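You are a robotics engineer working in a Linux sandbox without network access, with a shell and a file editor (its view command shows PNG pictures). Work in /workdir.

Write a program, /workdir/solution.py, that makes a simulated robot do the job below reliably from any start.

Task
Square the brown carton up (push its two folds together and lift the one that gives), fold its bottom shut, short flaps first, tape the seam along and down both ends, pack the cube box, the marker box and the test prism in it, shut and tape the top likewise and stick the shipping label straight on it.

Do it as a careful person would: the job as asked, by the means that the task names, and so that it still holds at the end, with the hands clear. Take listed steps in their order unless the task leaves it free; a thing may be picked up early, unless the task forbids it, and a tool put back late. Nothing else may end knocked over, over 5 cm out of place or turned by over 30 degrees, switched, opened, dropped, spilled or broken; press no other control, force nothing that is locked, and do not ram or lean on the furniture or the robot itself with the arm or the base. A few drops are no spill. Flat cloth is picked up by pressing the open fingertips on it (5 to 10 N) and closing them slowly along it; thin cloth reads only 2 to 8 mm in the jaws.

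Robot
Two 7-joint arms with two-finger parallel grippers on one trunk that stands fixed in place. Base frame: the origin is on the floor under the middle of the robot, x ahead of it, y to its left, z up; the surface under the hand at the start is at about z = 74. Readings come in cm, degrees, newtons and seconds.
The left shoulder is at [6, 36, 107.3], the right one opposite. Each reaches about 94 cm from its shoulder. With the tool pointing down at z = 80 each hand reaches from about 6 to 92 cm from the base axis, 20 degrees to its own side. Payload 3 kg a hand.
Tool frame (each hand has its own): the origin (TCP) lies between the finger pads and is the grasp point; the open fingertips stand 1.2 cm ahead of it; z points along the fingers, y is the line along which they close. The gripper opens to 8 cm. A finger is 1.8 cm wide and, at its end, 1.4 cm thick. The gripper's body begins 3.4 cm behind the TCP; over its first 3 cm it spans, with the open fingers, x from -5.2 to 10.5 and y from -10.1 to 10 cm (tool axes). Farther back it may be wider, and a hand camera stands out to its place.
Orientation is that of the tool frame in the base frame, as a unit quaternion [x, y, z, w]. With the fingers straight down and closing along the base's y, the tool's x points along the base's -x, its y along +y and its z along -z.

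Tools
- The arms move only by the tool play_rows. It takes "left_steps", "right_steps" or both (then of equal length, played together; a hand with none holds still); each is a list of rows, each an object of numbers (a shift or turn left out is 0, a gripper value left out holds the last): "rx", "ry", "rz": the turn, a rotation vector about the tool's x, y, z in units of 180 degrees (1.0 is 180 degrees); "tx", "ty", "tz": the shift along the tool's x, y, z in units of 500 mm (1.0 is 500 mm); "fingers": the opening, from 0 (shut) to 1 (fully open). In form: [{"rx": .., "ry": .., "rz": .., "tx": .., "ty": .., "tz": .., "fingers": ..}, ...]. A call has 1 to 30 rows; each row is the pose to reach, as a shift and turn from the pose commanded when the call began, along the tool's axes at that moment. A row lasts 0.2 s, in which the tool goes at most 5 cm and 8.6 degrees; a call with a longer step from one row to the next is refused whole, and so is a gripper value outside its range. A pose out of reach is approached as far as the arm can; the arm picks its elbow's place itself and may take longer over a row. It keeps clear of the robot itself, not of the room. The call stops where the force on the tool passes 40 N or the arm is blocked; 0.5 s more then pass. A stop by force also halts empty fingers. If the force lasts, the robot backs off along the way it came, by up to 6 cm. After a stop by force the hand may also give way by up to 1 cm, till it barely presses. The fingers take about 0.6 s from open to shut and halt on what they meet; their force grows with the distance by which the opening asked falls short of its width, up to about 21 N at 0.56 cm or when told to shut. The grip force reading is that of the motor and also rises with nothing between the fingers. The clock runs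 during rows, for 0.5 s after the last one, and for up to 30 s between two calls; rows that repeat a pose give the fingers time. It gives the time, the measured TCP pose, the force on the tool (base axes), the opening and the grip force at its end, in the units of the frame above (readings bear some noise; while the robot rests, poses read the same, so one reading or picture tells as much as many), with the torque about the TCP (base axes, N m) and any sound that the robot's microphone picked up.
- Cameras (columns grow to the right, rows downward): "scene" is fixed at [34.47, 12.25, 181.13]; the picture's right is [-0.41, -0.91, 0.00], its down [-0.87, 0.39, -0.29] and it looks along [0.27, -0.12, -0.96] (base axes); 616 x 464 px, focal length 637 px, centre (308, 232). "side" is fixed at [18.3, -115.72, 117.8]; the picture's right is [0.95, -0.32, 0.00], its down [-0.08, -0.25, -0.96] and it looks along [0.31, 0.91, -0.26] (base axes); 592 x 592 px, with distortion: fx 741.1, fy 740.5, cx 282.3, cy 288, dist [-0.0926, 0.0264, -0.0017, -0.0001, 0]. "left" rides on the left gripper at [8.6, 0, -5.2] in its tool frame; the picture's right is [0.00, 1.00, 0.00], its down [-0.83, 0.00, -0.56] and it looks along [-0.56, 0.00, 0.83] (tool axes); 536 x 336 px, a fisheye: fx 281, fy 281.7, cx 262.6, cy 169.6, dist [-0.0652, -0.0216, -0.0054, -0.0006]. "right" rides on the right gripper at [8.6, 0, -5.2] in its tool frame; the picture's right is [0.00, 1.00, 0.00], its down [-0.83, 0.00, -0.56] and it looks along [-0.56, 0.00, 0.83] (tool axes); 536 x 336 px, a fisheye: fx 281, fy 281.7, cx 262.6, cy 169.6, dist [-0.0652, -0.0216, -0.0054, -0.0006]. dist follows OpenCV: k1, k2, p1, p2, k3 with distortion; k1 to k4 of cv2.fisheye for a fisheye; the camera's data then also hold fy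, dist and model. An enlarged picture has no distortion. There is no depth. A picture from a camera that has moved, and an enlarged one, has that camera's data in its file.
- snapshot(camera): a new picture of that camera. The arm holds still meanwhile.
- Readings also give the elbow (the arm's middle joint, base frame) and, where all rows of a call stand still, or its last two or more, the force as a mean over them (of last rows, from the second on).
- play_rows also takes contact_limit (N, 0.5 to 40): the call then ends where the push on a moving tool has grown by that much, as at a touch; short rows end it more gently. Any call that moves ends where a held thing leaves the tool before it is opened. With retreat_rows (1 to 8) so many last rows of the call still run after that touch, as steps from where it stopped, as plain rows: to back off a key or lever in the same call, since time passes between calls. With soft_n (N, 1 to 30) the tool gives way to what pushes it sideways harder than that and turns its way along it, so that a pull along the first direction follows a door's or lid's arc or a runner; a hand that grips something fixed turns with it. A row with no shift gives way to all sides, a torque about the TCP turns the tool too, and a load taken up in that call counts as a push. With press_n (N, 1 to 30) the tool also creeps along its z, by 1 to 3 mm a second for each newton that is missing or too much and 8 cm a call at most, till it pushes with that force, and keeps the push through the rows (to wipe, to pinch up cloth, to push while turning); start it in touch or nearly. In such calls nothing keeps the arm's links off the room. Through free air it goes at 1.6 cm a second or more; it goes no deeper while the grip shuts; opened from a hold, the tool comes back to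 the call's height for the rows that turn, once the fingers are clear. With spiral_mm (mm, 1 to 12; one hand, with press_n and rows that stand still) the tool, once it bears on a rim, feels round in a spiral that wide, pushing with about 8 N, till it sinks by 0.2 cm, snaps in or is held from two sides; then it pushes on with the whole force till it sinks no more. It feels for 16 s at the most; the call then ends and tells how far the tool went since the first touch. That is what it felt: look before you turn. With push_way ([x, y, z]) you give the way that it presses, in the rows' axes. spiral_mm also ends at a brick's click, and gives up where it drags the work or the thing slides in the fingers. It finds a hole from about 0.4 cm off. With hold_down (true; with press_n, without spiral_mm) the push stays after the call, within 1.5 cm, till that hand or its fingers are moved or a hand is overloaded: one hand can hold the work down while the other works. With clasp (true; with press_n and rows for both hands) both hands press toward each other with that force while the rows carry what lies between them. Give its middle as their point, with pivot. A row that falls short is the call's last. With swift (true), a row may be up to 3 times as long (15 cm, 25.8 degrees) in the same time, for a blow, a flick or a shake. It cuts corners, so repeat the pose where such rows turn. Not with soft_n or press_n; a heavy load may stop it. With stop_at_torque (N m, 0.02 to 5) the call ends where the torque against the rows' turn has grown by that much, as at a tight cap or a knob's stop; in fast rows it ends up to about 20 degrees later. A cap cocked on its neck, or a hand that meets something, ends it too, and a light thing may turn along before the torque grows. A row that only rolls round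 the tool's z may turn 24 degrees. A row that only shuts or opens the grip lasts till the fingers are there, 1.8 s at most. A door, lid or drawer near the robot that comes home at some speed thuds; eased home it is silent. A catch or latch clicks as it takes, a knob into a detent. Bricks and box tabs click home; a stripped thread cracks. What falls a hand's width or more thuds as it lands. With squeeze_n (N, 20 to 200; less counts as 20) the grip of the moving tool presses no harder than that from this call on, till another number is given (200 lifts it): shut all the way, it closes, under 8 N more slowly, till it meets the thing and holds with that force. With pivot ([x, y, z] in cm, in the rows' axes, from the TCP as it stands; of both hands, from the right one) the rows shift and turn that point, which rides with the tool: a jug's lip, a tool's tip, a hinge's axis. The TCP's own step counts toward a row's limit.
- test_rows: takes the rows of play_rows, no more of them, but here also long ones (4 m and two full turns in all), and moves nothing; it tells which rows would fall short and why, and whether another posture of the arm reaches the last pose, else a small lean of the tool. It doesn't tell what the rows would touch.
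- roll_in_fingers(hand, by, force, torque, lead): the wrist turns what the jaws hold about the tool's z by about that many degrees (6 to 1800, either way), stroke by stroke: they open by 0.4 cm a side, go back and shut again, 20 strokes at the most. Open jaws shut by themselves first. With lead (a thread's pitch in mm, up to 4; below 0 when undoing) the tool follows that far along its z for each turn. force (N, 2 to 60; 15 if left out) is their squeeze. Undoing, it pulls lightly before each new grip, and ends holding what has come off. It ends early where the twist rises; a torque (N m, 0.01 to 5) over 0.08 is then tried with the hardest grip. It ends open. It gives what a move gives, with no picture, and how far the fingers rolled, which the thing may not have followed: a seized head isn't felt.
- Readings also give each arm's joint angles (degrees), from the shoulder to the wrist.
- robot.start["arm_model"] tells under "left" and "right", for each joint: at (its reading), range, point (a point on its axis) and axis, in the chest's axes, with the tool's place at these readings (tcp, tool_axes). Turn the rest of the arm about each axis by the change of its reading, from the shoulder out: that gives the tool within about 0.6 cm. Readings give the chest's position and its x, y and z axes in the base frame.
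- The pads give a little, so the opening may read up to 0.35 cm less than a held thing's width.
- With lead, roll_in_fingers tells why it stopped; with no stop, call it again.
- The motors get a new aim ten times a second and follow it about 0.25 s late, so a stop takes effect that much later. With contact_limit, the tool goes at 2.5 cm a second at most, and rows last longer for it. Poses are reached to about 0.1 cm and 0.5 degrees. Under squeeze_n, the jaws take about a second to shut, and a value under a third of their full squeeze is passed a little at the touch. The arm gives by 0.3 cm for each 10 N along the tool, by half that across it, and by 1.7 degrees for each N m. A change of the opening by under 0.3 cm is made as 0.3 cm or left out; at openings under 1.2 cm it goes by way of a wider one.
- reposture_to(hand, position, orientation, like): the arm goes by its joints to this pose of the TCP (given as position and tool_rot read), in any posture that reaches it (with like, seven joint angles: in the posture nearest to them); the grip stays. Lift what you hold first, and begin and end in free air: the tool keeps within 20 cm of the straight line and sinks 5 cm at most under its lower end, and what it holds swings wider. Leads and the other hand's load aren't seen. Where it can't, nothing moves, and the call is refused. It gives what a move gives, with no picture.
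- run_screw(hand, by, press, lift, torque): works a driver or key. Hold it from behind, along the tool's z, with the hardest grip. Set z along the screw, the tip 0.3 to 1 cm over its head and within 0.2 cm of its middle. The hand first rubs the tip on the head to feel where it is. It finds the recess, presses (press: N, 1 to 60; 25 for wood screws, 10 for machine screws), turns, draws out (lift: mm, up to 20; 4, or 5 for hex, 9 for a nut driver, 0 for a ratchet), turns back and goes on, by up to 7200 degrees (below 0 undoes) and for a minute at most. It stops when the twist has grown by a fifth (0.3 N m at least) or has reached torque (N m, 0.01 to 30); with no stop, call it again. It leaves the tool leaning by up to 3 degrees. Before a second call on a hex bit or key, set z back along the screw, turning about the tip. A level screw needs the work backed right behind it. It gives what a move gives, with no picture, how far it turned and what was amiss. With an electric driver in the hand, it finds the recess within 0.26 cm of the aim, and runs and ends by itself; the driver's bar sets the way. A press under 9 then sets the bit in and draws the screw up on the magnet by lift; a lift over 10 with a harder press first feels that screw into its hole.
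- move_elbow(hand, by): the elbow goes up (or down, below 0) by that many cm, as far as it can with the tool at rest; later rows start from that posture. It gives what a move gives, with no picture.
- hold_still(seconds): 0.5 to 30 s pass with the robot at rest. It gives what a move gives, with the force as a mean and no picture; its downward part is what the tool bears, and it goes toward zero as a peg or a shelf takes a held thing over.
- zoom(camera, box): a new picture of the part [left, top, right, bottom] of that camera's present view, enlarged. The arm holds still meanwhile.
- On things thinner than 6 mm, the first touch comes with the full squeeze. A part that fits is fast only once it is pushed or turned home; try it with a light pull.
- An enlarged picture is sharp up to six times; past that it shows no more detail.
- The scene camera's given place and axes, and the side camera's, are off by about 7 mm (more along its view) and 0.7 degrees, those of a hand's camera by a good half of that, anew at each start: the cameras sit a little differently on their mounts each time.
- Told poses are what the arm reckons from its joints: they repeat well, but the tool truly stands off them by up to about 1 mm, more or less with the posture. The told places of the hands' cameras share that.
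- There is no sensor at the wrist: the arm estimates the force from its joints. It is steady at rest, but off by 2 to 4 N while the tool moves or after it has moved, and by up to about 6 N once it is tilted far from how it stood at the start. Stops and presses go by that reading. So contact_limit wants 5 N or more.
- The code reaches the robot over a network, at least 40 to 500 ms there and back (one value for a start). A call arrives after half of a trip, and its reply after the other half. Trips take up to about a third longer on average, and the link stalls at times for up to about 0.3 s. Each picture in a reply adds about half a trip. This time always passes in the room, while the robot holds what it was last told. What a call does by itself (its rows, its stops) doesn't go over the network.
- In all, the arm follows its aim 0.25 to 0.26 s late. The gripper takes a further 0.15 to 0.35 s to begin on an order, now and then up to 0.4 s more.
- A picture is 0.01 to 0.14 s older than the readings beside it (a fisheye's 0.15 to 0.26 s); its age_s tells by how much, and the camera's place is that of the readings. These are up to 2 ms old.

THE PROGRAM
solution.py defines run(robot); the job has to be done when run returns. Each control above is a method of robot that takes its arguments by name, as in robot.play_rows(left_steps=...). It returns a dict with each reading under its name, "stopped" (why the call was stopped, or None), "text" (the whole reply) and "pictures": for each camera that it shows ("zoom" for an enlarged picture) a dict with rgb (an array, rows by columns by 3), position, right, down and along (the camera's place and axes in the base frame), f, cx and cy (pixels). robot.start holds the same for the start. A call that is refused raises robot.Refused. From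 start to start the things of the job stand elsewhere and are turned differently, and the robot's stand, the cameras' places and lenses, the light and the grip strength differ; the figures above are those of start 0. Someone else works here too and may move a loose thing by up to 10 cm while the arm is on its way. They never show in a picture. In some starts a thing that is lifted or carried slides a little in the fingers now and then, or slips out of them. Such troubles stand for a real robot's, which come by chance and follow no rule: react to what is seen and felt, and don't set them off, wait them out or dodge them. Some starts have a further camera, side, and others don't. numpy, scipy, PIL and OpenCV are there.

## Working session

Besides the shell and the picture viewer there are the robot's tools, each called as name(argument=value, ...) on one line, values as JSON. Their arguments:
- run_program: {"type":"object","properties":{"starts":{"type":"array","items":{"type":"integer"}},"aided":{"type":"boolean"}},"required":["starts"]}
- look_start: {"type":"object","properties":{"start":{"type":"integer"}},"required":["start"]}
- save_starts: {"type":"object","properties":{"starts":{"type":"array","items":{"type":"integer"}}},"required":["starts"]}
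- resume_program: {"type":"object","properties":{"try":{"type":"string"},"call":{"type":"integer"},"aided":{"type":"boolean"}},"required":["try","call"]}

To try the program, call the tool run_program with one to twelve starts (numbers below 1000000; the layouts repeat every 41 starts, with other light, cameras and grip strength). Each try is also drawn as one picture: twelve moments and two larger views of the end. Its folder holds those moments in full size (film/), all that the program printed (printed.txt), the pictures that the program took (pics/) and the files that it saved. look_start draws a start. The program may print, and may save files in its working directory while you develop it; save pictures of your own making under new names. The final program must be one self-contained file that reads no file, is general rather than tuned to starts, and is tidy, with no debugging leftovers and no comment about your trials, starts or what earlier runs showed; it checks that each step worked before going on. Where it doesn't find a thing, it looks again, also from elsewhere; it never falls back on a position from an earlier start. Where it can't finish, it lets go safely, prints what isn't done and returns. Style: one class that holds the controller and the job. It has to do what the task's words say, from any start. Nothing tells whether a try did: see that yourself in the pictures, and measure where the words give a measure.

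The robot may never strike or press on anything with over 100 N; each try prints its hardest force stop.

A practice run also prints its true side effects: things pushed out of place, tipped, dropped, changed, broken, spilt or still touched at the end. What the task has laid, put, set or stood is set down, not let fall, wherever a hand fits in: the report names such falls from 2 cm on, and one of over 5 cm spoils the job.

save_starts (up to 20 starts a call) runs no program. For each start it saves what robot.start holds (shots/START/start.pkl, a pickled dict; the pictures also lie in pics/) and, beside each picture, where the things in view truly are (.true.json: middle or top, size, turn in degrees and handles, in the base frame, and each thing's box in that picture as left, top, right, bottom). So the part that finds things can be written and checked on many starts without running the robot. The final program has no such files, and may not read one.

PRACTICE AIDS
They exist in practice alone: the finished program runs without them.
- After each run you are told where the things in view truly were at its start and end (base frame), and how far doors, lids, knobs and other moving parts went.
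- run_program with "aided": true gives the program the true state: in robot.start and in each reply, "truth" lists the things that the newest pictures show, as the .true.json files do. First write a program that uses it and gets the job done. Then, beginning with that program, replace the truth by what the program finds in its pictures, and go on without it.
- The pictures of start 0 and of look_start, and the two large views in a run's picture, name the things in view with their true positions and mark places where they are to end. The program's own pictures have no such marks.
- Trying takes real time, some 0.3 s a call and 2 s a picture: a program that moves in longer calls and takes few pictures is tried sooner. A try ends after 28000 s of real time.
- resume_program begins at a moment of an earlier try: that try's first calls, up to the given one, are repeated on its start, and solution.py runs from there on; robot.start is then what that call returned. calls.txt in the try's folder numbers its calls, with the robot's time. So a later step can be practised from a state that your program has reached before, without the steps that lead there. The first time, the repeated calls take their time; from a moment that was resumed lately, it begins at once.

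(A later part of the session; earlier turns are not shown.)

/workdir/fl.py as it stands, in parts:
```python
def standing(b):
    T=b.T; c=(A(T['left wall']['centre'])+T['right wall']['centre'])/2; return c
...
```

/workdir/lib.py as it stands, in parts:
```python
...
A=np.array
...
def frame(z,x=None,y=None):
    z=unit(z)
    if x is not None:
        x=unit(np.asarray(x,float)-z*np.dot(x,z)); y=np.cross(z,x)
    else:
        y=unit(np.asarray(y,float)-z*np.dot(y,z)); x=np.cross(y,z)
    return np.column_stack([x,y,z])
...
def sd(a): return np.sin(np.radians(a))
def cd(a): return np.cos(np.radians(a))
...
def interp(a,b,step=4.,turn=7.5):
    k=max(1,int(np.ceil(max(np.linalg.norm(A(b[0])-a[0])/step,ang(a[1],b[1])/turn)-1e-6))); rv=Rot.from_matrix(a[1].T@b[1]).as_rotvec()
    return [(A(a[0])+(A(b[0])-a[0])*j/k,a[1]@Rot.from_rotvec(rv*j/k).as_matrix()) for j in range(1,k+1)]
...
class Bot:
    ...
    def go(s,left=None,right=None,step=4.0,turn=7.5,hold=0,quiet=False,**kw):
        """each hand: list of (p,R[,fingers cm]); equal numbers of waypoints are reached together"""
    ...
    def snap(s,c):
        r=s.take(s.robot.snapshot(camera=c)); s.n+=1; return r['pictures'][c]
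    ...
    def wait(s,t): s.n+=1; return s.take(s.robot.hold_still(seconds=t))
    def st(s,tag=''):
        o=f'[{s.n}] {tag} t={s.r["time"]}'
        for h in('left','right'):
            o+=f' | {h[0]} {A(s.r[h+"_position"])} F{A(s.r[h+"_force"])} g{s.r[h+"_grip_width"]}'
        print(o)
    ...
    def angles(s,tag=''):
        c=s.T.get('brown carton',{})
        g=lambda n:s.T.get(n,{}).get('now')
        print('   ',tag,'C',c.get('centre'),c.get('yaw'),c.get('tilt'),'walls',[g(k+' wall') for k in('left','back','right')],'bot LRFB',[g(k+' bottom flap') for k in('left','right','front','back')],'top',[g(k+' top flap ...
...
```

```bash
cd /workdir && ls && cat lib.py
```

```text
__pycache__
dev.py
e1.py
e2.py
e3.py
e4.py
e5.py
e6.py
e7.py
e8.py
e9.py
fl.py
g3.py
kin.py
lay.py
lib.py
mk
mont.py
ortho.py
pics
plan.py
runs
shots
solution.py
sq.py
start0
su.py
t1.py
v
import numpy as np, json, cv2
from scipy.spatial.transform import Rotation as Rot
np.set_printoptions(precision=2, suppress=True, linewidth=170)
X,Y,Z=np.eye(3)
A=np.array
def unit(v):
    v=np.asarray(v,float); return v/np.linalg.norm(v)
def rot(axis,deg): return Rot.from_rotvec(unit(axis)*np.radians(deg)).as_matrix()
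def frame(z,x=None,y=None):
    z=unit(z)
    if x is not None:
        x=unit(np.asarray(x,float)-z*np.dot(x,z)); y=np.cross(z,x)
    else:
        y=unit(np.asarray(y,float)-z*np.dot(y,z)); x=np.cross(y,z)
    return np.column_stack([x,y,z])
DOWN=frame(-Z,x=-X)
def ang(Ra,Rb): return np.degrees(Rot.from_matrix(Ra.T@Rb).magnitude())
def sd(a): return np.sin(np.radians(a))
def cd(a): return np.cos(np.radians(a))
class Arm:
    def __init__(s,m,chest):
        s.at=A(m['at']); s.lim=A(m['range']); s.pt=A(m['point'])+chest; s.ax=A([unit(a) for a in m['axis']])
        s.p0=A(m['tcp'])+chest; s.R0=Rot.from_matrix(A(m['tool_axes']).T).as_matrix()
    def fk(s,q):
        R=np.eye(3); t=np.zeros(3); P=[]; W=[]
        Rs=Rot.from_rotvec(s.ax*np.radians(A(q)-s.at)[:,None]).as_matrix()
        for i in range(7):
            P.append(R@s.pt[i]+t); W.append(R@s.ax[i])
            t=t+R@(s.pt[i]-Rs[i]@s.pt[i]); R=R@Rs[i]
        return R@s.p0+t,R@s.R0,A(P),A(W)
    def ik(s,p,R,q,n=60,bias=None):
        q=A(q,float)
        for i in range(n):
            p1,R1,P,W=s.fk(q)
            e=np.r_[(p-p1)/30,Rot.from_matrix(R@R1.T).as_rotvec()]
            if np.abs(e).max()<3e-4 and (bias is None or i>25): break
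            J=np.vstack([np.cross(W,p1-P).T/30,W.T]); m=np.linalg.norm(e)
            if m>.3: e*=.3/m
            Ji=J.T@np.linalg.inv(J@J.T+1e-3*np.eye(6)); d=Ji@e
            if bias is not None and i<25:
                nv=np.linalg.svd(J)[2][-1]; d+=nv*np.clip(nv@np.radians(bias(q))*.5,-.15,.15)
            q=np.clip(q+np.degrees(d),s.lim[:,0]+1,s.lim[:,1]-1)
        p1,R1,_,_=s.fk(q)
        return q,np.linalg.norm(p-p1)+ang(R,R1)*.3
MODEL={'left': {'at': [-0.31, -7.1, -1.43, 126.65, -0.24, 60.35, -1.69], 'range': [[-164.0, 164.0], [-99.0, 99.0], [-164.0, 164.0], [6.0, 174.0], [-164.0, 164.0], [-33.0, 179.0], [-209.0, 119.0]], 'point': [[6.0, 36.0, 0.0], [6.0, 36.0, 0.0], [2.1, 35.98, 31.36], [10.28, 36.23, 32.38], [47.74, 37.33, 20.61], [47.74, 37.33, 20.61], [56.55, 37.58, 9.93]], 'axis': [[0.0, 0.0, -1.0], [-0.0054, 1.0, 0.0], [0.1236, 0.0007, -0.9923], [-0.0302, 0.9995, -0.0031], [-0.8696, -0.0248, 0.4932], [-0.0281, 0.9996, 0.0006], [-0.0017, -0.0006, 1.0]], 'slides': [False, False, False, False, False, False, False], 'tcp': [56.57, 37.59, -0.07], 'tool_axes': [[-1.0, 0.0014, -0.0017], [0.0014, 1.0, 0.0006], [0.0017, 0.0006, -1.0]]}, 'right': {'at': [15.77, -1.66, 5.5, 125.62, 0.24, 56.06, 21.12], 'range': [[-164.0, 164.0], [-99.0, 99.0], [-164.0, 164.0], [6.0, 174.0], [-164.0, 164.0], [-33.0, 179.0], [-209.0, 119.0]], 'point': [[6.0, -36.0, 0.0], [6.0, -36.0, 0.0], [5.12, -36.25, 31.59], [12.8, -33.26, 31.83], [46.79, -20.07, 17.21], [46.79, -20.07, 17.21], [54.99, -16.89, 6.51]], 'axis': [[0.0, 0.0, 1.0], [-0.2718, 0.9624, 0.0], [-0.0279, -0.0079, 0.9996], [-0.3628, 0.9319, -0.0028], [0.7734, 0.2995, -0.5587], [-0.3607, 0.9327, 0.0006], [-0.0007, 0.0004, -1.0]], 'slides': [False, False, False, False, False, False, False], 'tcp': [54.98, -16.89, -3.49], 'tool_axes':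 [[-1.0, -0.0004, 0.0007], [-0.0004, 1.0, 0.0004], [-0.0007, 0.0004, -1.0]]}}
ARM={h:Arm(MODEL[h],A([0,0,107.3])) for h in MODEL}
def interp(a,b,step=4.,turn=7.5):
    k=max(1,int(np.ceil(max(np.linalg.norm(A(b[0])-a[0])/step,ang(a[1],b[1])/turn)-1e-6))); rv=Rot.from_matrix(a[1].T@b[1]).as_rotvec()
    return [(A(a[0])+(A(b[0])-a[0])*j/k,a[1]@Rot.from_rotvec(rv*j/k).as_matrix()) for j in range(1,k+1)]
def follow(h,q,path,verbose=True):
    arm=ARM[h]; cur=arm.fk(q)[:2]; worst=0; marg=999
    for w in path:
        for p,R in interp(cur,w,3,6):
            q,e=arm.ik(p,R,q,n=12); worst=max(worst,e); marg=min(marg,(q-arm.lim[:,0]).min(),(arm.lim[:,1]-q).min())
        cur=(A(w[0],float),w[1])
        if verbose: P=arm.fk(q)[2]; print(h,np.round(q).astype(int),'err %.1f marg %.0f'%(worst,marg),'elbow',P[3].round(),'wrist',P[4].round())
    return q,worst,marg
class Bot:
    def __init__(s,robot):
        s.robot=robot; s.r=robot.start; s.T={}; s.cmd={}; s.n=0; s.imgs=[]
        s.take(s.r)
        for h in('left','right'): s.sync(h)
    def take(s,r):
        if 'left_position' in r: s.r=r
        for t in r.get('truth') or []: s.T[t['name'].replace('brown carton ','')]=t
        return r
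    def pose(s,h): return A(s.r[h+'_position'],float),Rot.from_quat(s.r[h+'_tool_rot']).as_matrix()
    def sync(s,h): s.cmd[h]=s.pose(h)
    def force(s,h): return A(s.r[h+'_force'])
    def go(s,left=None,right=None,step=4.0,turn=7.5,hold=0,quiet=False,**kw):
        """each hand: list of (p,R[,fingers cm]); equal numbers of waypoints are reached together"""
        W={h:(w if isinstance(w,list) else [w]) for h,w in(('left',left),('right',right)) if w is not None}
        n=max(len(w) for w in W.values()); rows={h:[] for h in W}; cur={h:s.cmd[h] for h in W}
        for i in range(n):
            tg={}
            for h,w in W.items():
                e=w[min(i,len(w)-1)]
                tg[h]=(cur[h][0] if e[0] is None else A(e[0],float),cur[h][1] if e[1] is None else e[1],e[2] if len(e)>2 else None)
            k=max(1,*[int(np.ceil(max(np.linalg.norm(tg[h][0]-cur[h][0])/step,ang(cur[h][1],tg[h][1])/turn)-1e-6)) for h in W])
            for h in W:
                rv=Rot.from_matrix(cur[h][1].T@tg[h][1]).as_rotvec()
                for j in range(1,k+1):
                    rows[h].append((cur[h][0]+(tg[h][0]-cur[h][0])*j/k,cur[h][1]@Rot.from_rotvec(rv*j/k).as_matrix(),tg[h][2]))
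                cur[h]=tg[h][:2]
        for h in W: rows[h]+= [rows[h][-1]]*(hold if hold else 1)
        N=len(next(iter(rows.values()))); a=0
        while a<N:
            b=min(a+22,N) if N-a>22 else N
            args={}
            for h in W:
                p0,R0=s.cmd[h]; L=[]
                for p,R,f in rows[h][a:b]:
                    t=R0.T@(p-p0)/50; rv=Rot.from_matrix(R0.T@R).as_rotvec()/np.pi
                    d=dict(zip(('tx','ty','tz','rx','ry','rz'),map(float,(*t,*rv))))
                    if f is not None: d['fingers']=float(np.clip(f/8,0,1))
                    L.append(d)
                args[h+'_steps']=L
            r=s.take(s.robot.play_rows(**args,**kw)); s.n+=1
            for h in W: s.cmd[h]=rows[h][b-1][:2]
            extra=[l for l in r['text'].split('\n') if not l.startswith(('stops so far','stopped in','time','left_','right_','chest','left joints','right joints'))]
            if r['stopped'] or extra: print('   !',s.n,r['stopped'],extra)
            if r['stopped'] or 'press_n' in kw or 'soft_n' in kw:
                for h in W: s.sync(h)
                if r['stopped']: return r
            for h in W:
                p,R=s.pose(h); e=np.linalg.norm(p-s.cmd[h][0]); ea=ang(R,s.cmd[h][1])
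                if e>1.6 or ea>4: print('   ! off',h,round(e,2),round(ea,1),s.r[h+'_joint angles'])
            a=b
        return r
    def grip(s,left=None,right=None,**kw):
        return s.go(left=None if left is None else (None,None,left),right=None if right is None else (None,None,right),**kw)
    def snap(s,c):
        r=s.take(s.robot.snapshot(camera=c)); s.n+=1; return r['pictures'][c]
    def zoom(s,c,box):
        r=s.take(s.robot.zoom(camera=c,box=[max(0,int(v)) for v in box])); s.n+=1; return r['pictures']['zoom']
    def wait(s,t): s.n+=1; return s.take(s.robot.hold_still(seconds=t))
    def st(s,tag=''):
        o=f'[{s.n}] {tag} t={s.r["time"]}'
        for h in('left','right'):
            o+=f' | {h[0]} {A(s.r[h+"_position"])} F{A(s.r[h+"_force"])} g{s.r[h+"_grip_width"]}'
        print(o)
    def q(s): print('   q',s.r['left_joint angles'],s.r['right_joint angles'])
    def angles(s,tag=''):
        c=s.T.get('brown carton',{})
        g=lambda n:s.T.get(n,{}).get('now')
        print('   ',tag,'C',c.get('centre'),c.get('yaw'),c.get('tilt'),'walls',[g(k+' wall') for k in('left','back','right')],'bot LRFB',[g(k+' bottom flap') for k in('left','right','front','back')],'top',[g(k+' top flap') for k in('left','right','front','back')])
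def project(pic,P):
    P=np.atleast_2d(P)-pic['position']; x,y,z=P@pic['right'],P@pic['down'],P@pic['along']
    a,b=x/z,y/z; r=np.hypot(a,b)+1e-12; m=pic.get('model')
    if m=='fisheye':
        t=np.arctan2(np.hypot(x,y),z); k=pic['dist']; d=t*(1+k[0]*t**2+k[1]*t**4+k[2]*t**6+k[3]*t**8); n=np.hypot(x,y)+1e-12; a,b=x/n*d,y/n*d
    elif m:
        k1,k2,p1,p2,k3=pic['dist']; g=1+k1*r**2+k2*r**4+k3*r**6
        a,b=a*g+2*p1*a*b+p2*(r*r+2*a*a),b*g+p1*(r*r+2*b*b)+2*p2*a*b
    return np.column_stack([pic['cx']+pic['f']*a,pic['cy']+pic.get('fy',pic['f'])*b])
def campic(b,h):
    pic=dict(b.robot.start['pictures'][h]) if h in b.robot.start.get('pictures',{}) else dict(f=281.,cx=262.6,cy=169.6,fy=281.7,dist=[-0.0652,-0.0216,-0.0054,-0.0006],model='fisheye')
    p,R=b.pose(h); pic.update(position=p+R@A([8.6,0,-5.2]),right=R@Y,down=R@A([-.8275,0,-.5615]),along=R@A([-.5615,0,.8275])); return pic
def zoom_at(b,h,P,half):
    u=project(campic(b,h),P)[0]; u=np.clip(u,[half*1.6,half],[536-half*1.6,336-half])
    return b.zoom(h,[u[0]-half*1.6,u[1]-half,u[0]+half*1.6,u[1]+half])
def look_pose(target,along,dist,right):
    """tool pose whose camera looks along 'along' at target"""
    C=frame(along,x=right); Rc=np.column_stack([Y,A([-.8275,0,-.5615]),A([-.5615,0,.8275])])
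    R=Rot.from_matrix(C@Rc.T).as_matrix(); return A(target)-unit(along)*dist-R@A([8.6,0,-5.2]),R
```

```bash
cd /workdir && cat plan.py sq.py su.py fl.py e8.py e9.py; tail -3 runs/023_start0/calls.txt
```

```text
class Kin:
    """Batched kinematics of one arm, with spheres that cover its links."""
    def __init__(s,m,chest,axes=np.eye(3)):
        s.at=A(m['at']); s.lim=A(m['range']); s.pt=A(m['point'])@axes+chest; s.ax=A([unit(a) for a in m['axis']])@axes
        s.p0=A(m['tcp'])@axes+chest; s.R0=Rot.from_matrix((A(m['tool_axes'])@axes).T).as_matrix()
        s.K=A([np.cross(np.eye(3),a) for a in s.ax]); s.K2=s.K@s.K
        P,W=s.pt,s.ax; d=W[4]*np.sign(W[4]@(P[4]-P[3])); b=-W[5]; T=lambda *v:s.p0+s.R0@A(v,float)
        balls=[(1,P[1]+5.5*W[1],6.5),(1,P[1]-5.5*W[1],6.5),(1,(P[1]+P[2])/2,6),(2,P[2],6),(2,P[3]+5.5*W[3],6.2),(3,P[3]-5.5*W[3],6.2),(3,P[4]-36*d,6),
            (4,P[4]-27*d,6),(4,P[4]-19*d+3*b,5.5),(4,P[4]-10*d+8*b,4),(4,P[4]+8*b,5),(5,P[4],5.5),(5,T(0,0,-24.5),5),(5,T(0,0,-18.5),5),(6,T(0,0,-13),4.5),(6,T(0,-6,-12.5),3),
            (6,T(0,-7.3,-6.7),3.4),(6,T(0,-2.5,-6.7),3.4),(6,T(0,2.5,-6.7),3.4),(6,T(0,7.3,-6.7),3.4),(6,T(9.3,0,-6.3),1.9),(6,T(5.5,0,-8),1.2),(6,T(-3.6,0,-6.2),2.1),(6,T(0,0,-.8),2)]
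        s.link=A([x[0] for x in balls]); s.ball=A([x[1] for x in balls]); s.rad=A([x[2] for x in balls],float)
    def chain(s,q):
        a=np.radians(q-s.at)[:,:,None,None]; Rs=np.eye(3)+np.sin(a)*s.K+(1-np.cos(a))*s.K2
        ts=s.pt-(Rs@s.pt[:,:,None])[...,0]; R=Rs.copy(); t=ts.copy()
        for i in range(1,7):
            t[:,i]=t[:,i-1]+(R[:,i-1]@ts[:,i,:,None])[...,0]; R[:,i]=R[:,i-1]@Rs[:,i]
        return R,t
    def tool(s,q):
        R,t=s.chain(np.atleast_2d(q).astype(float)); return R[:,6]@s.p0+t[:,6],R[:,6]@s.R0
    def balls(s,q):
        R,t=s.chain(np.atleast_2d(q).astype(float)); return (R[:,s.link]@s.ball[:,:,None])[...,0]+t[:,s.link]
    def solve(s,q,p,Rg,n=3):
        for _ in range(n):
            R,t=s.chain(q); tcp=R[:,6]@s.p0+t[:,6]; P=(R@s.pt[:,:,None])[...,0]+t; W=(R@s.ax[:,:,None])[...,0]
            e=np.hstack([(p-tcp)/30,Rot.from_matrix(Rg@(R[:,6]@s.R0).transpose(0,2,1)).as_rotvec()]); m=np.linalg.norm(e,axis=1)
            J=np.concatenate([np.cross(W,tcp[:,None]-P)/30,W],2)
            d=J@np.linalg.solve(J.transpose(0,2,1)@J+1e-3*np.eye(6),(e*np.minimum(1,.4/(m+1e-9))[:,None])[...,None])
            q=np.clip(q+np.degrees(d[...,0]),s.lim[:,0],s.lim[:,1])
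        return q,m*30
    def postures(s,p,R,n=160,seed=0):
        rng=np.random.default_rng(seed); q=s.lim.mean(1)+rng.uniform(-.45,.45,(n,7))*np.ptp(s.lim,axis=1); q[:,3]=rng.uniform(80,150,n)
        q,e=s.solve(q,p,R,35); return q[e<.05]
    def follow(s,q,poses):
        out=[]; worst=np.zeros(len(q))
        for p,R in poses:
            q,e=s.solve(q,p,R); worst=np.maximum(worst,e); out.append(q)
        return A(out),worst
KIN={h:Kin(MODEL[h],A([0,0,107.3])) for h in MODEL}
def dense(path,step=3.,turn=6.):
    out=[(A(path[0][0],float),path[0][1])]
    for w in path[1:]: out+=interp(out[-1],(out[-1][0] if w[0] is None else w[0],out[-1][1] if w[1] is None else w[1]),step,turn)
    return out
def box_gap(B,box):
    c,R,half=box; d=np.abs((B-c)@R)-half
    return np.linalg.norm(np.maximum(d,0),axis=-1)+np.minimum(d.max(-1),0)
def room_gap(h,Q,boxes=(),other=None,n=16):
    """least clearance of the first n spheres, per posture"""
    k=KIN[h]; B=k.balls(Q.reshape(-1,7))[:,:n]; g=np.minimum(np.minimum(56-B[...,1],104-B[...,0]),B[...,2]-74)
    for box in boxes: g=np.minimum(g,box_gap(B,box))
    g=(g-k.rad[:n]).min(1); g=g.reshape(Q.shape[:-1])
    if other is not None:
        ko=KIN['left' if h=='right' else 'right']; O=ko.balls(other)[:,6:]; B=k.balls(Q.reshape(-1,7)).reshape(Q.shape[0],-1,len(k.rad),3)[:,:,6:]
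        D=np.linalg.norm(B[:,:,:,None]-O[:,None,None],axis=-1)-k.rad[6:,None]-ko.rad[6:]
        g=np.minimum(g,D.min((2,3)).reshape(g.shape))
    return g
def rank(h,path,boxes=(),other=None,q=None,show=4):
    k=KIN[h]; ps=dense(path); q=k.postures(*ps[0]) if q is None else np.atleast_2d(q).astype(float)
    if not len(q): print('no posture'); return None
    Q,err=k.follow(q,ps); marg=np.minimum(Q-k.lim[:,0],k.lim[:,1]-Q).min((0,2)); gap=room_gap(h,Q,boxes,other).min(0)
    speed=np.abs(np.diff(Q,axis=0)).max((0,2)) if len(Q)>1 else marg*0
    far=np.abs(q-k.at)@A([1,1,1,.3,1,.3,.1])
    sc=np.minimum(marg,25)/5+np.minimum(gap,5)*1.5-err*10-np.maximum(speed-10,0)*.2-far/150
    o=np.argsort(-sc)
    for i in o[:show]: print(h,'sc %.1f marg %.0f gap %.1f err %.2f sp %.0f'%(sc[i],marg[i],gap[i],err[i],speed[i]),Q[0,i].round().astype(int),Q[-1,i].round().astype(int))
    return Q[:,o[0]]
def goq(b,h,q,seg=35):
    """joint-space move in short legs"""
    k=KIN[h]; q0=A(b.r[h+'_joint angles']); n=int(np.ceil((np.abs(q-q0)*[1,1,1,1,.6,.6,.3]).max()/seg)); Q=np.linspace(q0,q,n*6+1)
    print('   goq',h,n,'gap %.1f'%room_gap(h,Q[:,None],other=A(b.r[('left' if h=='right' else 'right')+'_joint angles']),n=24).min(),'lowest',k.balls(Q)[...,2].min().round())
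    for qq in Q[6::6]:
        p,R=k.tool(qq); r=b.take(b.robot.reposture_to(hand=h,position=p[0].tolist(),orientation=Rot.from_matrix(R[0]).as_quat().tolist(),like=qq.tolist())); b.n+=1
        if r['stopped']: print('   ! repost',r['stopped'])
    b.cmd[h]=(p[0],R[0]); print('   at',b.r[h+'_joint angles'],q.round(),b.r['time'])
def carton(b):
    c=b.T['brown carton']; C=A(c['centre']); C[2]=74; u=rot(Z,c['yaw'])@X; return C,u,np.cross(Z,u)
def cradle(C,u,th,tau=22,w=4.,depth=None):
    """tool pose: lower pad at the right wall, upper tip on the top wall"""
    top=.7+16*sd(th); d=w*sd(tau) if depth is None else depth
    if th>90-tau: a=11+(top-d-.35)*cd(th)/sd(th)+.35/sd(th)
    else: a=11+16*cd(th)+.35*sd(th)-(d-.35-.35*cd(th))*sd(tau)/cd(tau)
    R=frame(-Z*cd(tau)-u*sd(tau),y=-u); return C+u*a+Z*(top-d)+R@A([0,w/2,-1.2]),R
def stop(C,u,t,a=-11.,h=.25):
    R=frame(-Z*cd(t)+u*sd(t),x=-u); return C+u*a+Z*(h+1.8*sd(t))+R@A([.9,0,-1.2]),R
def standup(C,u,goal,tau=25):
    """tool poses that stand the lying tube up, gripped by its upper flap; goal = middle of the standing tube"""
    v=np.cross(Z,u); K=np.column_stack([u,v,Z]); g=A([0,-11.3,8.2]); mid=C+Z*8.35
    Rg=frame(Y*cd(tau)-Z*sd(tau),x=X); R1=frame(Y,x=X); K1=rot(Z,-180)@rot(X,-90)
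    corners=A([[i*11.4,j*13.1,k*8.35] for i in(-1,1) for j in(-1,1) for k in(-1,1)])
    out=[(mid+K@(g-Rg[:,2]*8),K@Rg),(mid+K@g,K@Rg)]; yaw0=np.degrees(np.arctan2(u[1],u[0])); carry=[]
    for f in np.linspace(0,1,13)[1:]:
        Kf=rot(Z,yaw0+(-180-yaw0)*f)@rot(X,-90*min(1,f*1.2)); c=mid+(A([*goal,0])-mid)*f; c[2]=74-(corners@Kf.T)[:,2].min()+2.5*min(1,f*4)
        carry.append((c+Kf@g,Kf@(rot(X,-tau*max(0,1-f*3))@R1)))
    return out,carry
def standing(b):
    T=b.T; c=(A(T['left wall']['centre'])+T['right wall']['centre'])/2; return c
def pair_gap(QL,QR):
    a=KIN['left'].balls(QL)[:,6:]; c=KIN['right'].balls(QR)[:,6:]
    D=np.linalg.norm(a[:,:,None]-c[:,None],axis=-1)-KIN['left'].rad[6:,None]-KIN['right'].rad[6:]; i=np.unravel_index(D.argmin(),D.shape); return round(D.min(),1),i[0],i[1]+6,i[2]+6
def pusher(H,o,half,a,r,lean,gap=0,side=0):
    """closed fingers on the outer face of a flap folded in by a; o = outward"""
    R=frame(-Z*cd(lean)-o*sd(lean),x=o); n=o*cd(a)+Z*sd(a); e=-o*sd(a)+Z*cd(a)
    edge=.9 if n@R[:,0]<0 else -.9
    return H+o*half+e*r+n*(.35+gap)-R@A([edge*min(1,abs(n@R[:,0])*5),0,1.2]),R
def run(robot):
    b=Bot(robot); b.snap('side'); C,u,v=carton(b); b.angles()
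    out,carry=standup(C,u,[52,-5]); pre=(out[0][0]+Z*12,out[0][1])
    b.go(right=(b.cmd['right'][0]+Z*12,None,4),left=([50,30,107],DOWN,0))
    Q=rank('right',[pre]+out+carry,show=1); goq(b,'right',Q[0])
    b.go(right=out,step=2,hold=3); b.st('at flap'); b.snap('side'); b.angles()
    b.grip(right=0); b.st('gripped'); b.snap('side'); b.angles()
    b.go(right=carry[:5],step=1.5,turn=4,hold=2); b.st(); b.snap('side'); b.angles()
    b.go(right=carry[5:],step=1.5,turn=4,hold=3); b.st(); b.snap('side'); b.angles(); b.q()
    p,R=carry[-1]
    for dz in(1,2,2.5):
        b.go(right=(p-Z*dz,R),step=.3,hold=2); b.st(); b.snap('side'); b.angles()
    b.grip(right=3); b.go(right=(p+Z*8,R),step=1); b.snap('side'); b.angles('standing'); print(b.T['front wall'] if 'front wall' in b.T else '',b.T['back wall'],b.T['brown carton'])
def run(robot):
    b=Bot(robot); b.snap('side'); c=standing(b); H=A([c[0],c[1],92.2]); print(H)
    def tip(s,a,r=6.5,d=0):
        R=frame(-Z,x=Y*s); return H+Y*s*(8+r*sd(a)-d)+Z*r*cd(a)-R@A([.9,0,1.2]),R
    up=lambda w,z:(w[0]+Z*z,w[1],0)
    b.go(left=up(tip(1,0,d=-8),8),right=up(tip(-1,0,d=-8),8)); b.q()
    b.go(left=[up(tip(1,0,d=.7),6),tip(1,0,d=.7)],right=[up(tip(-1,0,d=.7),6),tip(-1,0,d=.7)],step=1.5,hold=3); b.st('in'); b.q()
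    a0=0
    for a in(5,10,20,30,45,60,90):
        b.go(left=[tip(1,x) for x in np.linspace(a0,a,5)],right=[tip(-1,x) for x in np.linspace(a0,a,5)],step=1,hold=3); b.st(a); b.snap('side'); b.angles(); a0=a
    b.go(left=[tip(1,x,r=6.5+(90-x)/30) for x in np.linspace(90,10,12)]+[up(tip(1,0),10)],right=[tip(-1,x,r=6.5+(90-x)/30) for x in np.linspace(90,10,12)]+[up(tip(-1,0),10)],step=1,hold=3); b.snap('side'); b.angles('released')
84 211.3 s play_rows
85 213.5 s play_rows
86 213.7 s snapshot
```

```bash
cd /workdir && ls runs/023_start0 runs/023_start0/pics | tail -30; cat mont.py; cat g3.py e3.py; tail -12 runs/023_start0/printed.txt
```

```text
runs/023_start0:
calls.txt
film
film.png
pics
printed.txt
solution.py

runs/023_start0/pics:
090_side.json
090_side.png
091_side.json
091_side.png
096_side.json
096_side.png
098_side.json
098_side.png
100_side.json
100_side.png
102_side.json
102_side.png
105_side.json
105_side.png
107_side.json
107_side.png
109_side.json
109_side.png
113_side.json
113_side.png
import sys, cv2, numpy as np
import os
if __name__=="__main__" and os.path.exists(sys.argv[1]): os.remove(sys.argv[1])
def mont(files, cols, out, w=None, labels=None):
    ims=[cv2.imread(f) if isinstance(f,str) else f for f in files]
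    h0,w0=ims[0].shape[:2]
    w=w or w0; h=int(h0*w/w0)
    o=[]
    for i,im in enumerate(ims):
        s=min(w/im.shape[1],h/im.shape[0])
        r=cv2.resize(im,(int(im.shape[1]*s),int(im.shape[0]*s)),interpolation=cv2.INTER_AREA if s<1 else cv2.INTER_CUBIC)
        c=np.zeros((h,w,3),np.uint8); c[:r.shape[0],:r.shape[1]]=r
        l=labels[i] if labels else (files[i][-28:] if isinstance(files[i],str) else str(i))
        cv2.putText(c,l,(3,14),0,0.45,(0,0,0),3);cv2.putText(c,l,(3,14),0,0.45,(0,255,255),1)
        o.append(c)
    while len(o)%cols: o.append(np.zeros_like(o[0]))
    cv2.imwrite(out,np.vstack([np.hstack(o[i:i+cols]) for i in range(0,len(o),cols)]))
if __name__=='__main__':
    mont(sys.argv[4:],int(sys.argv[2]),sys.argv[1],int(sys.argv[3]))
ROLLER=A([23.2,-3.6,0]); GRIP=A([5.0,0,0.3]); GT=frame(-Z,x=-X)
def gun(roller,psi,t=-X):
    gx=-Z*cd(psi)-t*sd(psi); gy=-t*cd(psi)+Z*sd(psi); G=np.column_stack([gx,gy,np.cross(gx,gy)])
    return A(roller)+G@(GRIP-ROLLER),G@GT
def gst(b,tag):
    g=b.T.get('red tape gun',{}); p,R=b.pose('right'); G=R@GT.T
    hd=G.T@(A(g['handles'][0])-p)+GRIP; ce=G.T@(A(g['centre'])-p)+GRIP
    print(f'[{b.n}]',tag,'roller',p+G@(ROLLER-GRIP),'F',b.force('right'),'M',b.r['right_torque'],'g',b.r['right_grip_width'],b.r['right_gripper_force'],'hd',hd,'ce',ce)
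ROLLER=A([23.2,-3.6,0]); GRIP=A([5.0,0,0.3]); GT=frame(-Z,x=-X)
def gun(roller,psi,t=-X):
    gx=-Z*cd(psi)-t*sd(psi); gy=-t*cd(psi)+Z*sd(psi); G=np.column_stack([gx,gy,np.cross(gx,gy)])
    return A(roller)+G@(GRIP-ROLLER),G@GT
def gst(b,tag):
    g=b.T.get('red tape gun',{}); p,R=b.pose('right'); G=R@GT.T
    hd=G.T@(A(g['handles'][0])-p)+GRIP; ce=G.T@(A(g['centre'])-p)+GRIP
    print(f'[{b.n}]',tag,'roller',p+G@(ROLLER-GRIP),'F',b.force('right'),'M',b.r['right_torque'],'g',b.r['right_grip_width'],b.r['right_gripper_force'],'hd',hd,'ce',ce)
def run(robot):
    b=Bot(robot); b.go(right=([56,-46,100],DOWN,4.5)); b.snap('right'); b.snap('side'); g=b.T['red tape gun']
    G=rot(Z,g['yaw']); p=A(g['handles'][0])+G@GRIP; R=G@GT
    b.go(right=[(p+Z*6,R),(p,R)],left=([57.5,3,85],DOWN,4),step=2,hold=3); b.grip(right=0); gst(b,'gripped')
    b.go(right=(p+Z*6,R),step=1,hold=3); b.snap('side'); gst(b,'lifted')
    b.go(right=[(p+Z*20,R),gun([68,-20,81],10)],hold=3); b.snap('side'); gst(b,'upright')
    b.go(left=([57.5,3,76.6],DOWN),step=2); b.go(left=([57.5,3,75.5],DOWN),step=.2,contact_limit=12); b.st()
     C [54.8, 3.0, 87.1] 180.0 90 walls [86.1, 93.9, 86.1] bot LRFB [-0.0, -0.0, -10.0, -9.1] top [-0.0, -0.0, 1.3, 0.1]
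[8] 20 t=195.3 | l [53.39  4.02 99.53] F[ 0.5 -6.5  3.2] g0.0 | r [ 53.3  -14.29  99.66] F[-0.1  6.6  3. ] g0.0
     C [54.8, 3.0, 87.1] 180.0 90 walls [86.1, 93.9, 86.1] bot LRFB [-0.0, -0.0, -19.5, -18.0] top [-0.0, -0.0, 1.3, 0.1]
[10] 30 t=198.0 | l [53.38  5.05 99.12] F[-0.8 -5.6  5.1] g0.0 | r [ 53.34 -15.43  99.18] F[-0.3  5.1  4.2] g0.0
     C [54.8, 3.0, 87.1] 180.0 90 walls [86.1, 93.9, 86.1] bot LRFB [-0.0, -0.0, -29.4, -29.1] top [-0.0, -0.0, 1.3, 0.1]
[12] 45 t=200.6 | l [53.39  6.5  98.13] F[ 1.  -4.   3.8] g0.0 | r [ 53.4 -16.7  98.2] F[-0.7  4.9  5. ] g0.0
     C [54.8, 3.0, 87.1] 180.0 90 walls [86.1, 93.9, 86.1] bot LRFB [-0.0, -0.0, -45.0, -43.5] top [-0.0, -0.0, 1.2, 0.1]
[14] 60 t=203.3 | l [53.37  7.56 96.78] F[ 0.7 -1.7  5.4] g0.0 | r [ 53.4  -17.86  96.88] F[-0.3  2.9  6.8] g0.0
     C [54.7, 3.0, 87.1] 180.0 90 walls [86.4, 93.6, 86.4] bot LRFB [-0.0, -0.0, -60.5, -58.9] top [-0.0, -0.0, 1.1, 0.2]
[16] 90 t=205.9 | l [53.4   8.53 93.61] F[-0.2  1.1  6.7] g0.0 | r [ 53.42 -18.78  93.66] F[-1.  -0.2  6.1] g0.0
     C [54.8, 3.0, 87.1] 180.0 90 walls [86.4, 93.6, 86.4] bot LRFB [-0.0, -0.0, -90.4, -89.7] top [-0.0, -0.0, 1.5, -0.1]
    released C [54.7, 3.0, 87.1] 180.0 90 walls [86.5, 93.5, 86.5] bot LRFB [-0.0, -0.0, -47.6, -47.2] top [-0.0, -0.0, 1.3, 0.1]
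```

View /workdir/start0/pics/000_scene.png

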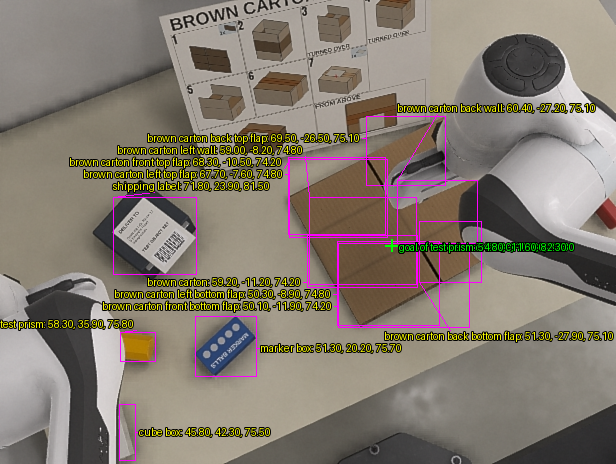

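```bash
cd /workdir && python mont.py v/a.png 2 592 runs/023_start0/pics/113_side.png runs/023_start0/pics/109_side.png; ls v pics; ls runs
```

```text
pics:

v:
a.png
003_start0
004_start0
005_start20
006_start20
007_start20
008_start20
009_start20
010_start20
011_start20
012_start0
013_start0
014_start20
015_start20
016_start20
017_start0
018_start0
019_start0
020_start0
021_start0
022_start0
023_start0
```

View /workdir/v/a.png

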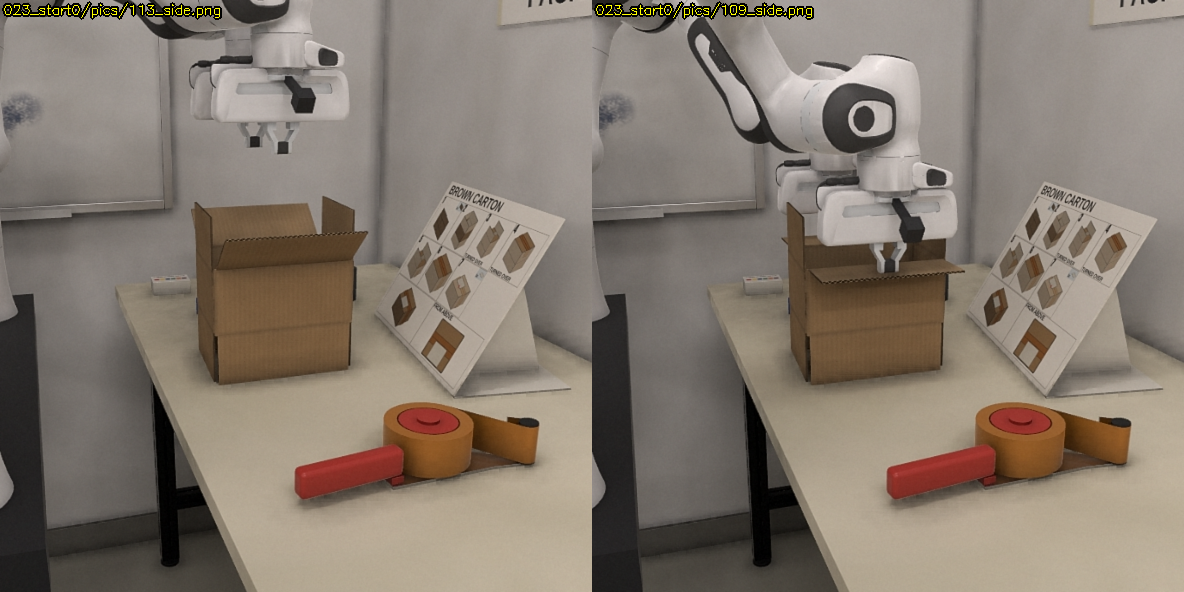

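```bash
cd /workdir && cat > e10.py <<'EOF'
def shortpath(H,e,R,amax=125,pre=.35):
    out=[]
    for a in np.r_[0,np.arange(4,90,6),90,np.arange(95,amax+1,5)]:
        rad=sd(a)*e+cd(a)*Z; n=-cd(a)*e+sd(a)*Z
        if a<=90: tip=H+7.65*rad+.35*n-.6*e-Z*np.interp(a,[0,25,60],[pre,pre,.15])
        else: tip=H+5.65*rad+.35*n+1.4*e-Z*.15
        out.append((a,(tip+Z*1.2,R)))
    return out
def run(robot):
    b=Bot(robot); b.snap('side'); c=standing(b); print(c)
    for k,t in b.T.items():
        if 'flap' in k or 'wall' in k: print(k,t['centre'],t.get('size'),t.get('yaw'))
    R=frame(-Z,x=-Y)
    b.go(left=([50,28,110],None))
    for e in(X,-X):
        H=A([c[0],c[1]+2,91.85])-e*11; P=shortpath(H,e,R); p0=P[0][1][0]
        b.go(right=[(p0+Z*5,R,0),(p0+Z*1.5,R)],step=2,hold=3); b.st('above')
        b.go(right=(p0,R),step=.3,hold=3); b.st('on edge')
        a0=0
        for a1 in(10,22,46,90,110,125):
            b.go(right=[w for a,w in P if a0<a<=a1],step=.8,hold=3); b.st(a1); a0=a1
            if e[0]>0 or a1 in(22,125): b.snap('side'); b.angles()
        if e[0]<0: b.wait(10)
        b.go(right=[w for a,w in P if 90<=a<125][::-1]+[(b.cmd['right'][0]+Z*14+e*2,R)],step=1.5,hold=3); b.snap('side'); b.angles('released')
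EOF
./mk plan.py fl.py e10.py
```

```text
(no output)
```

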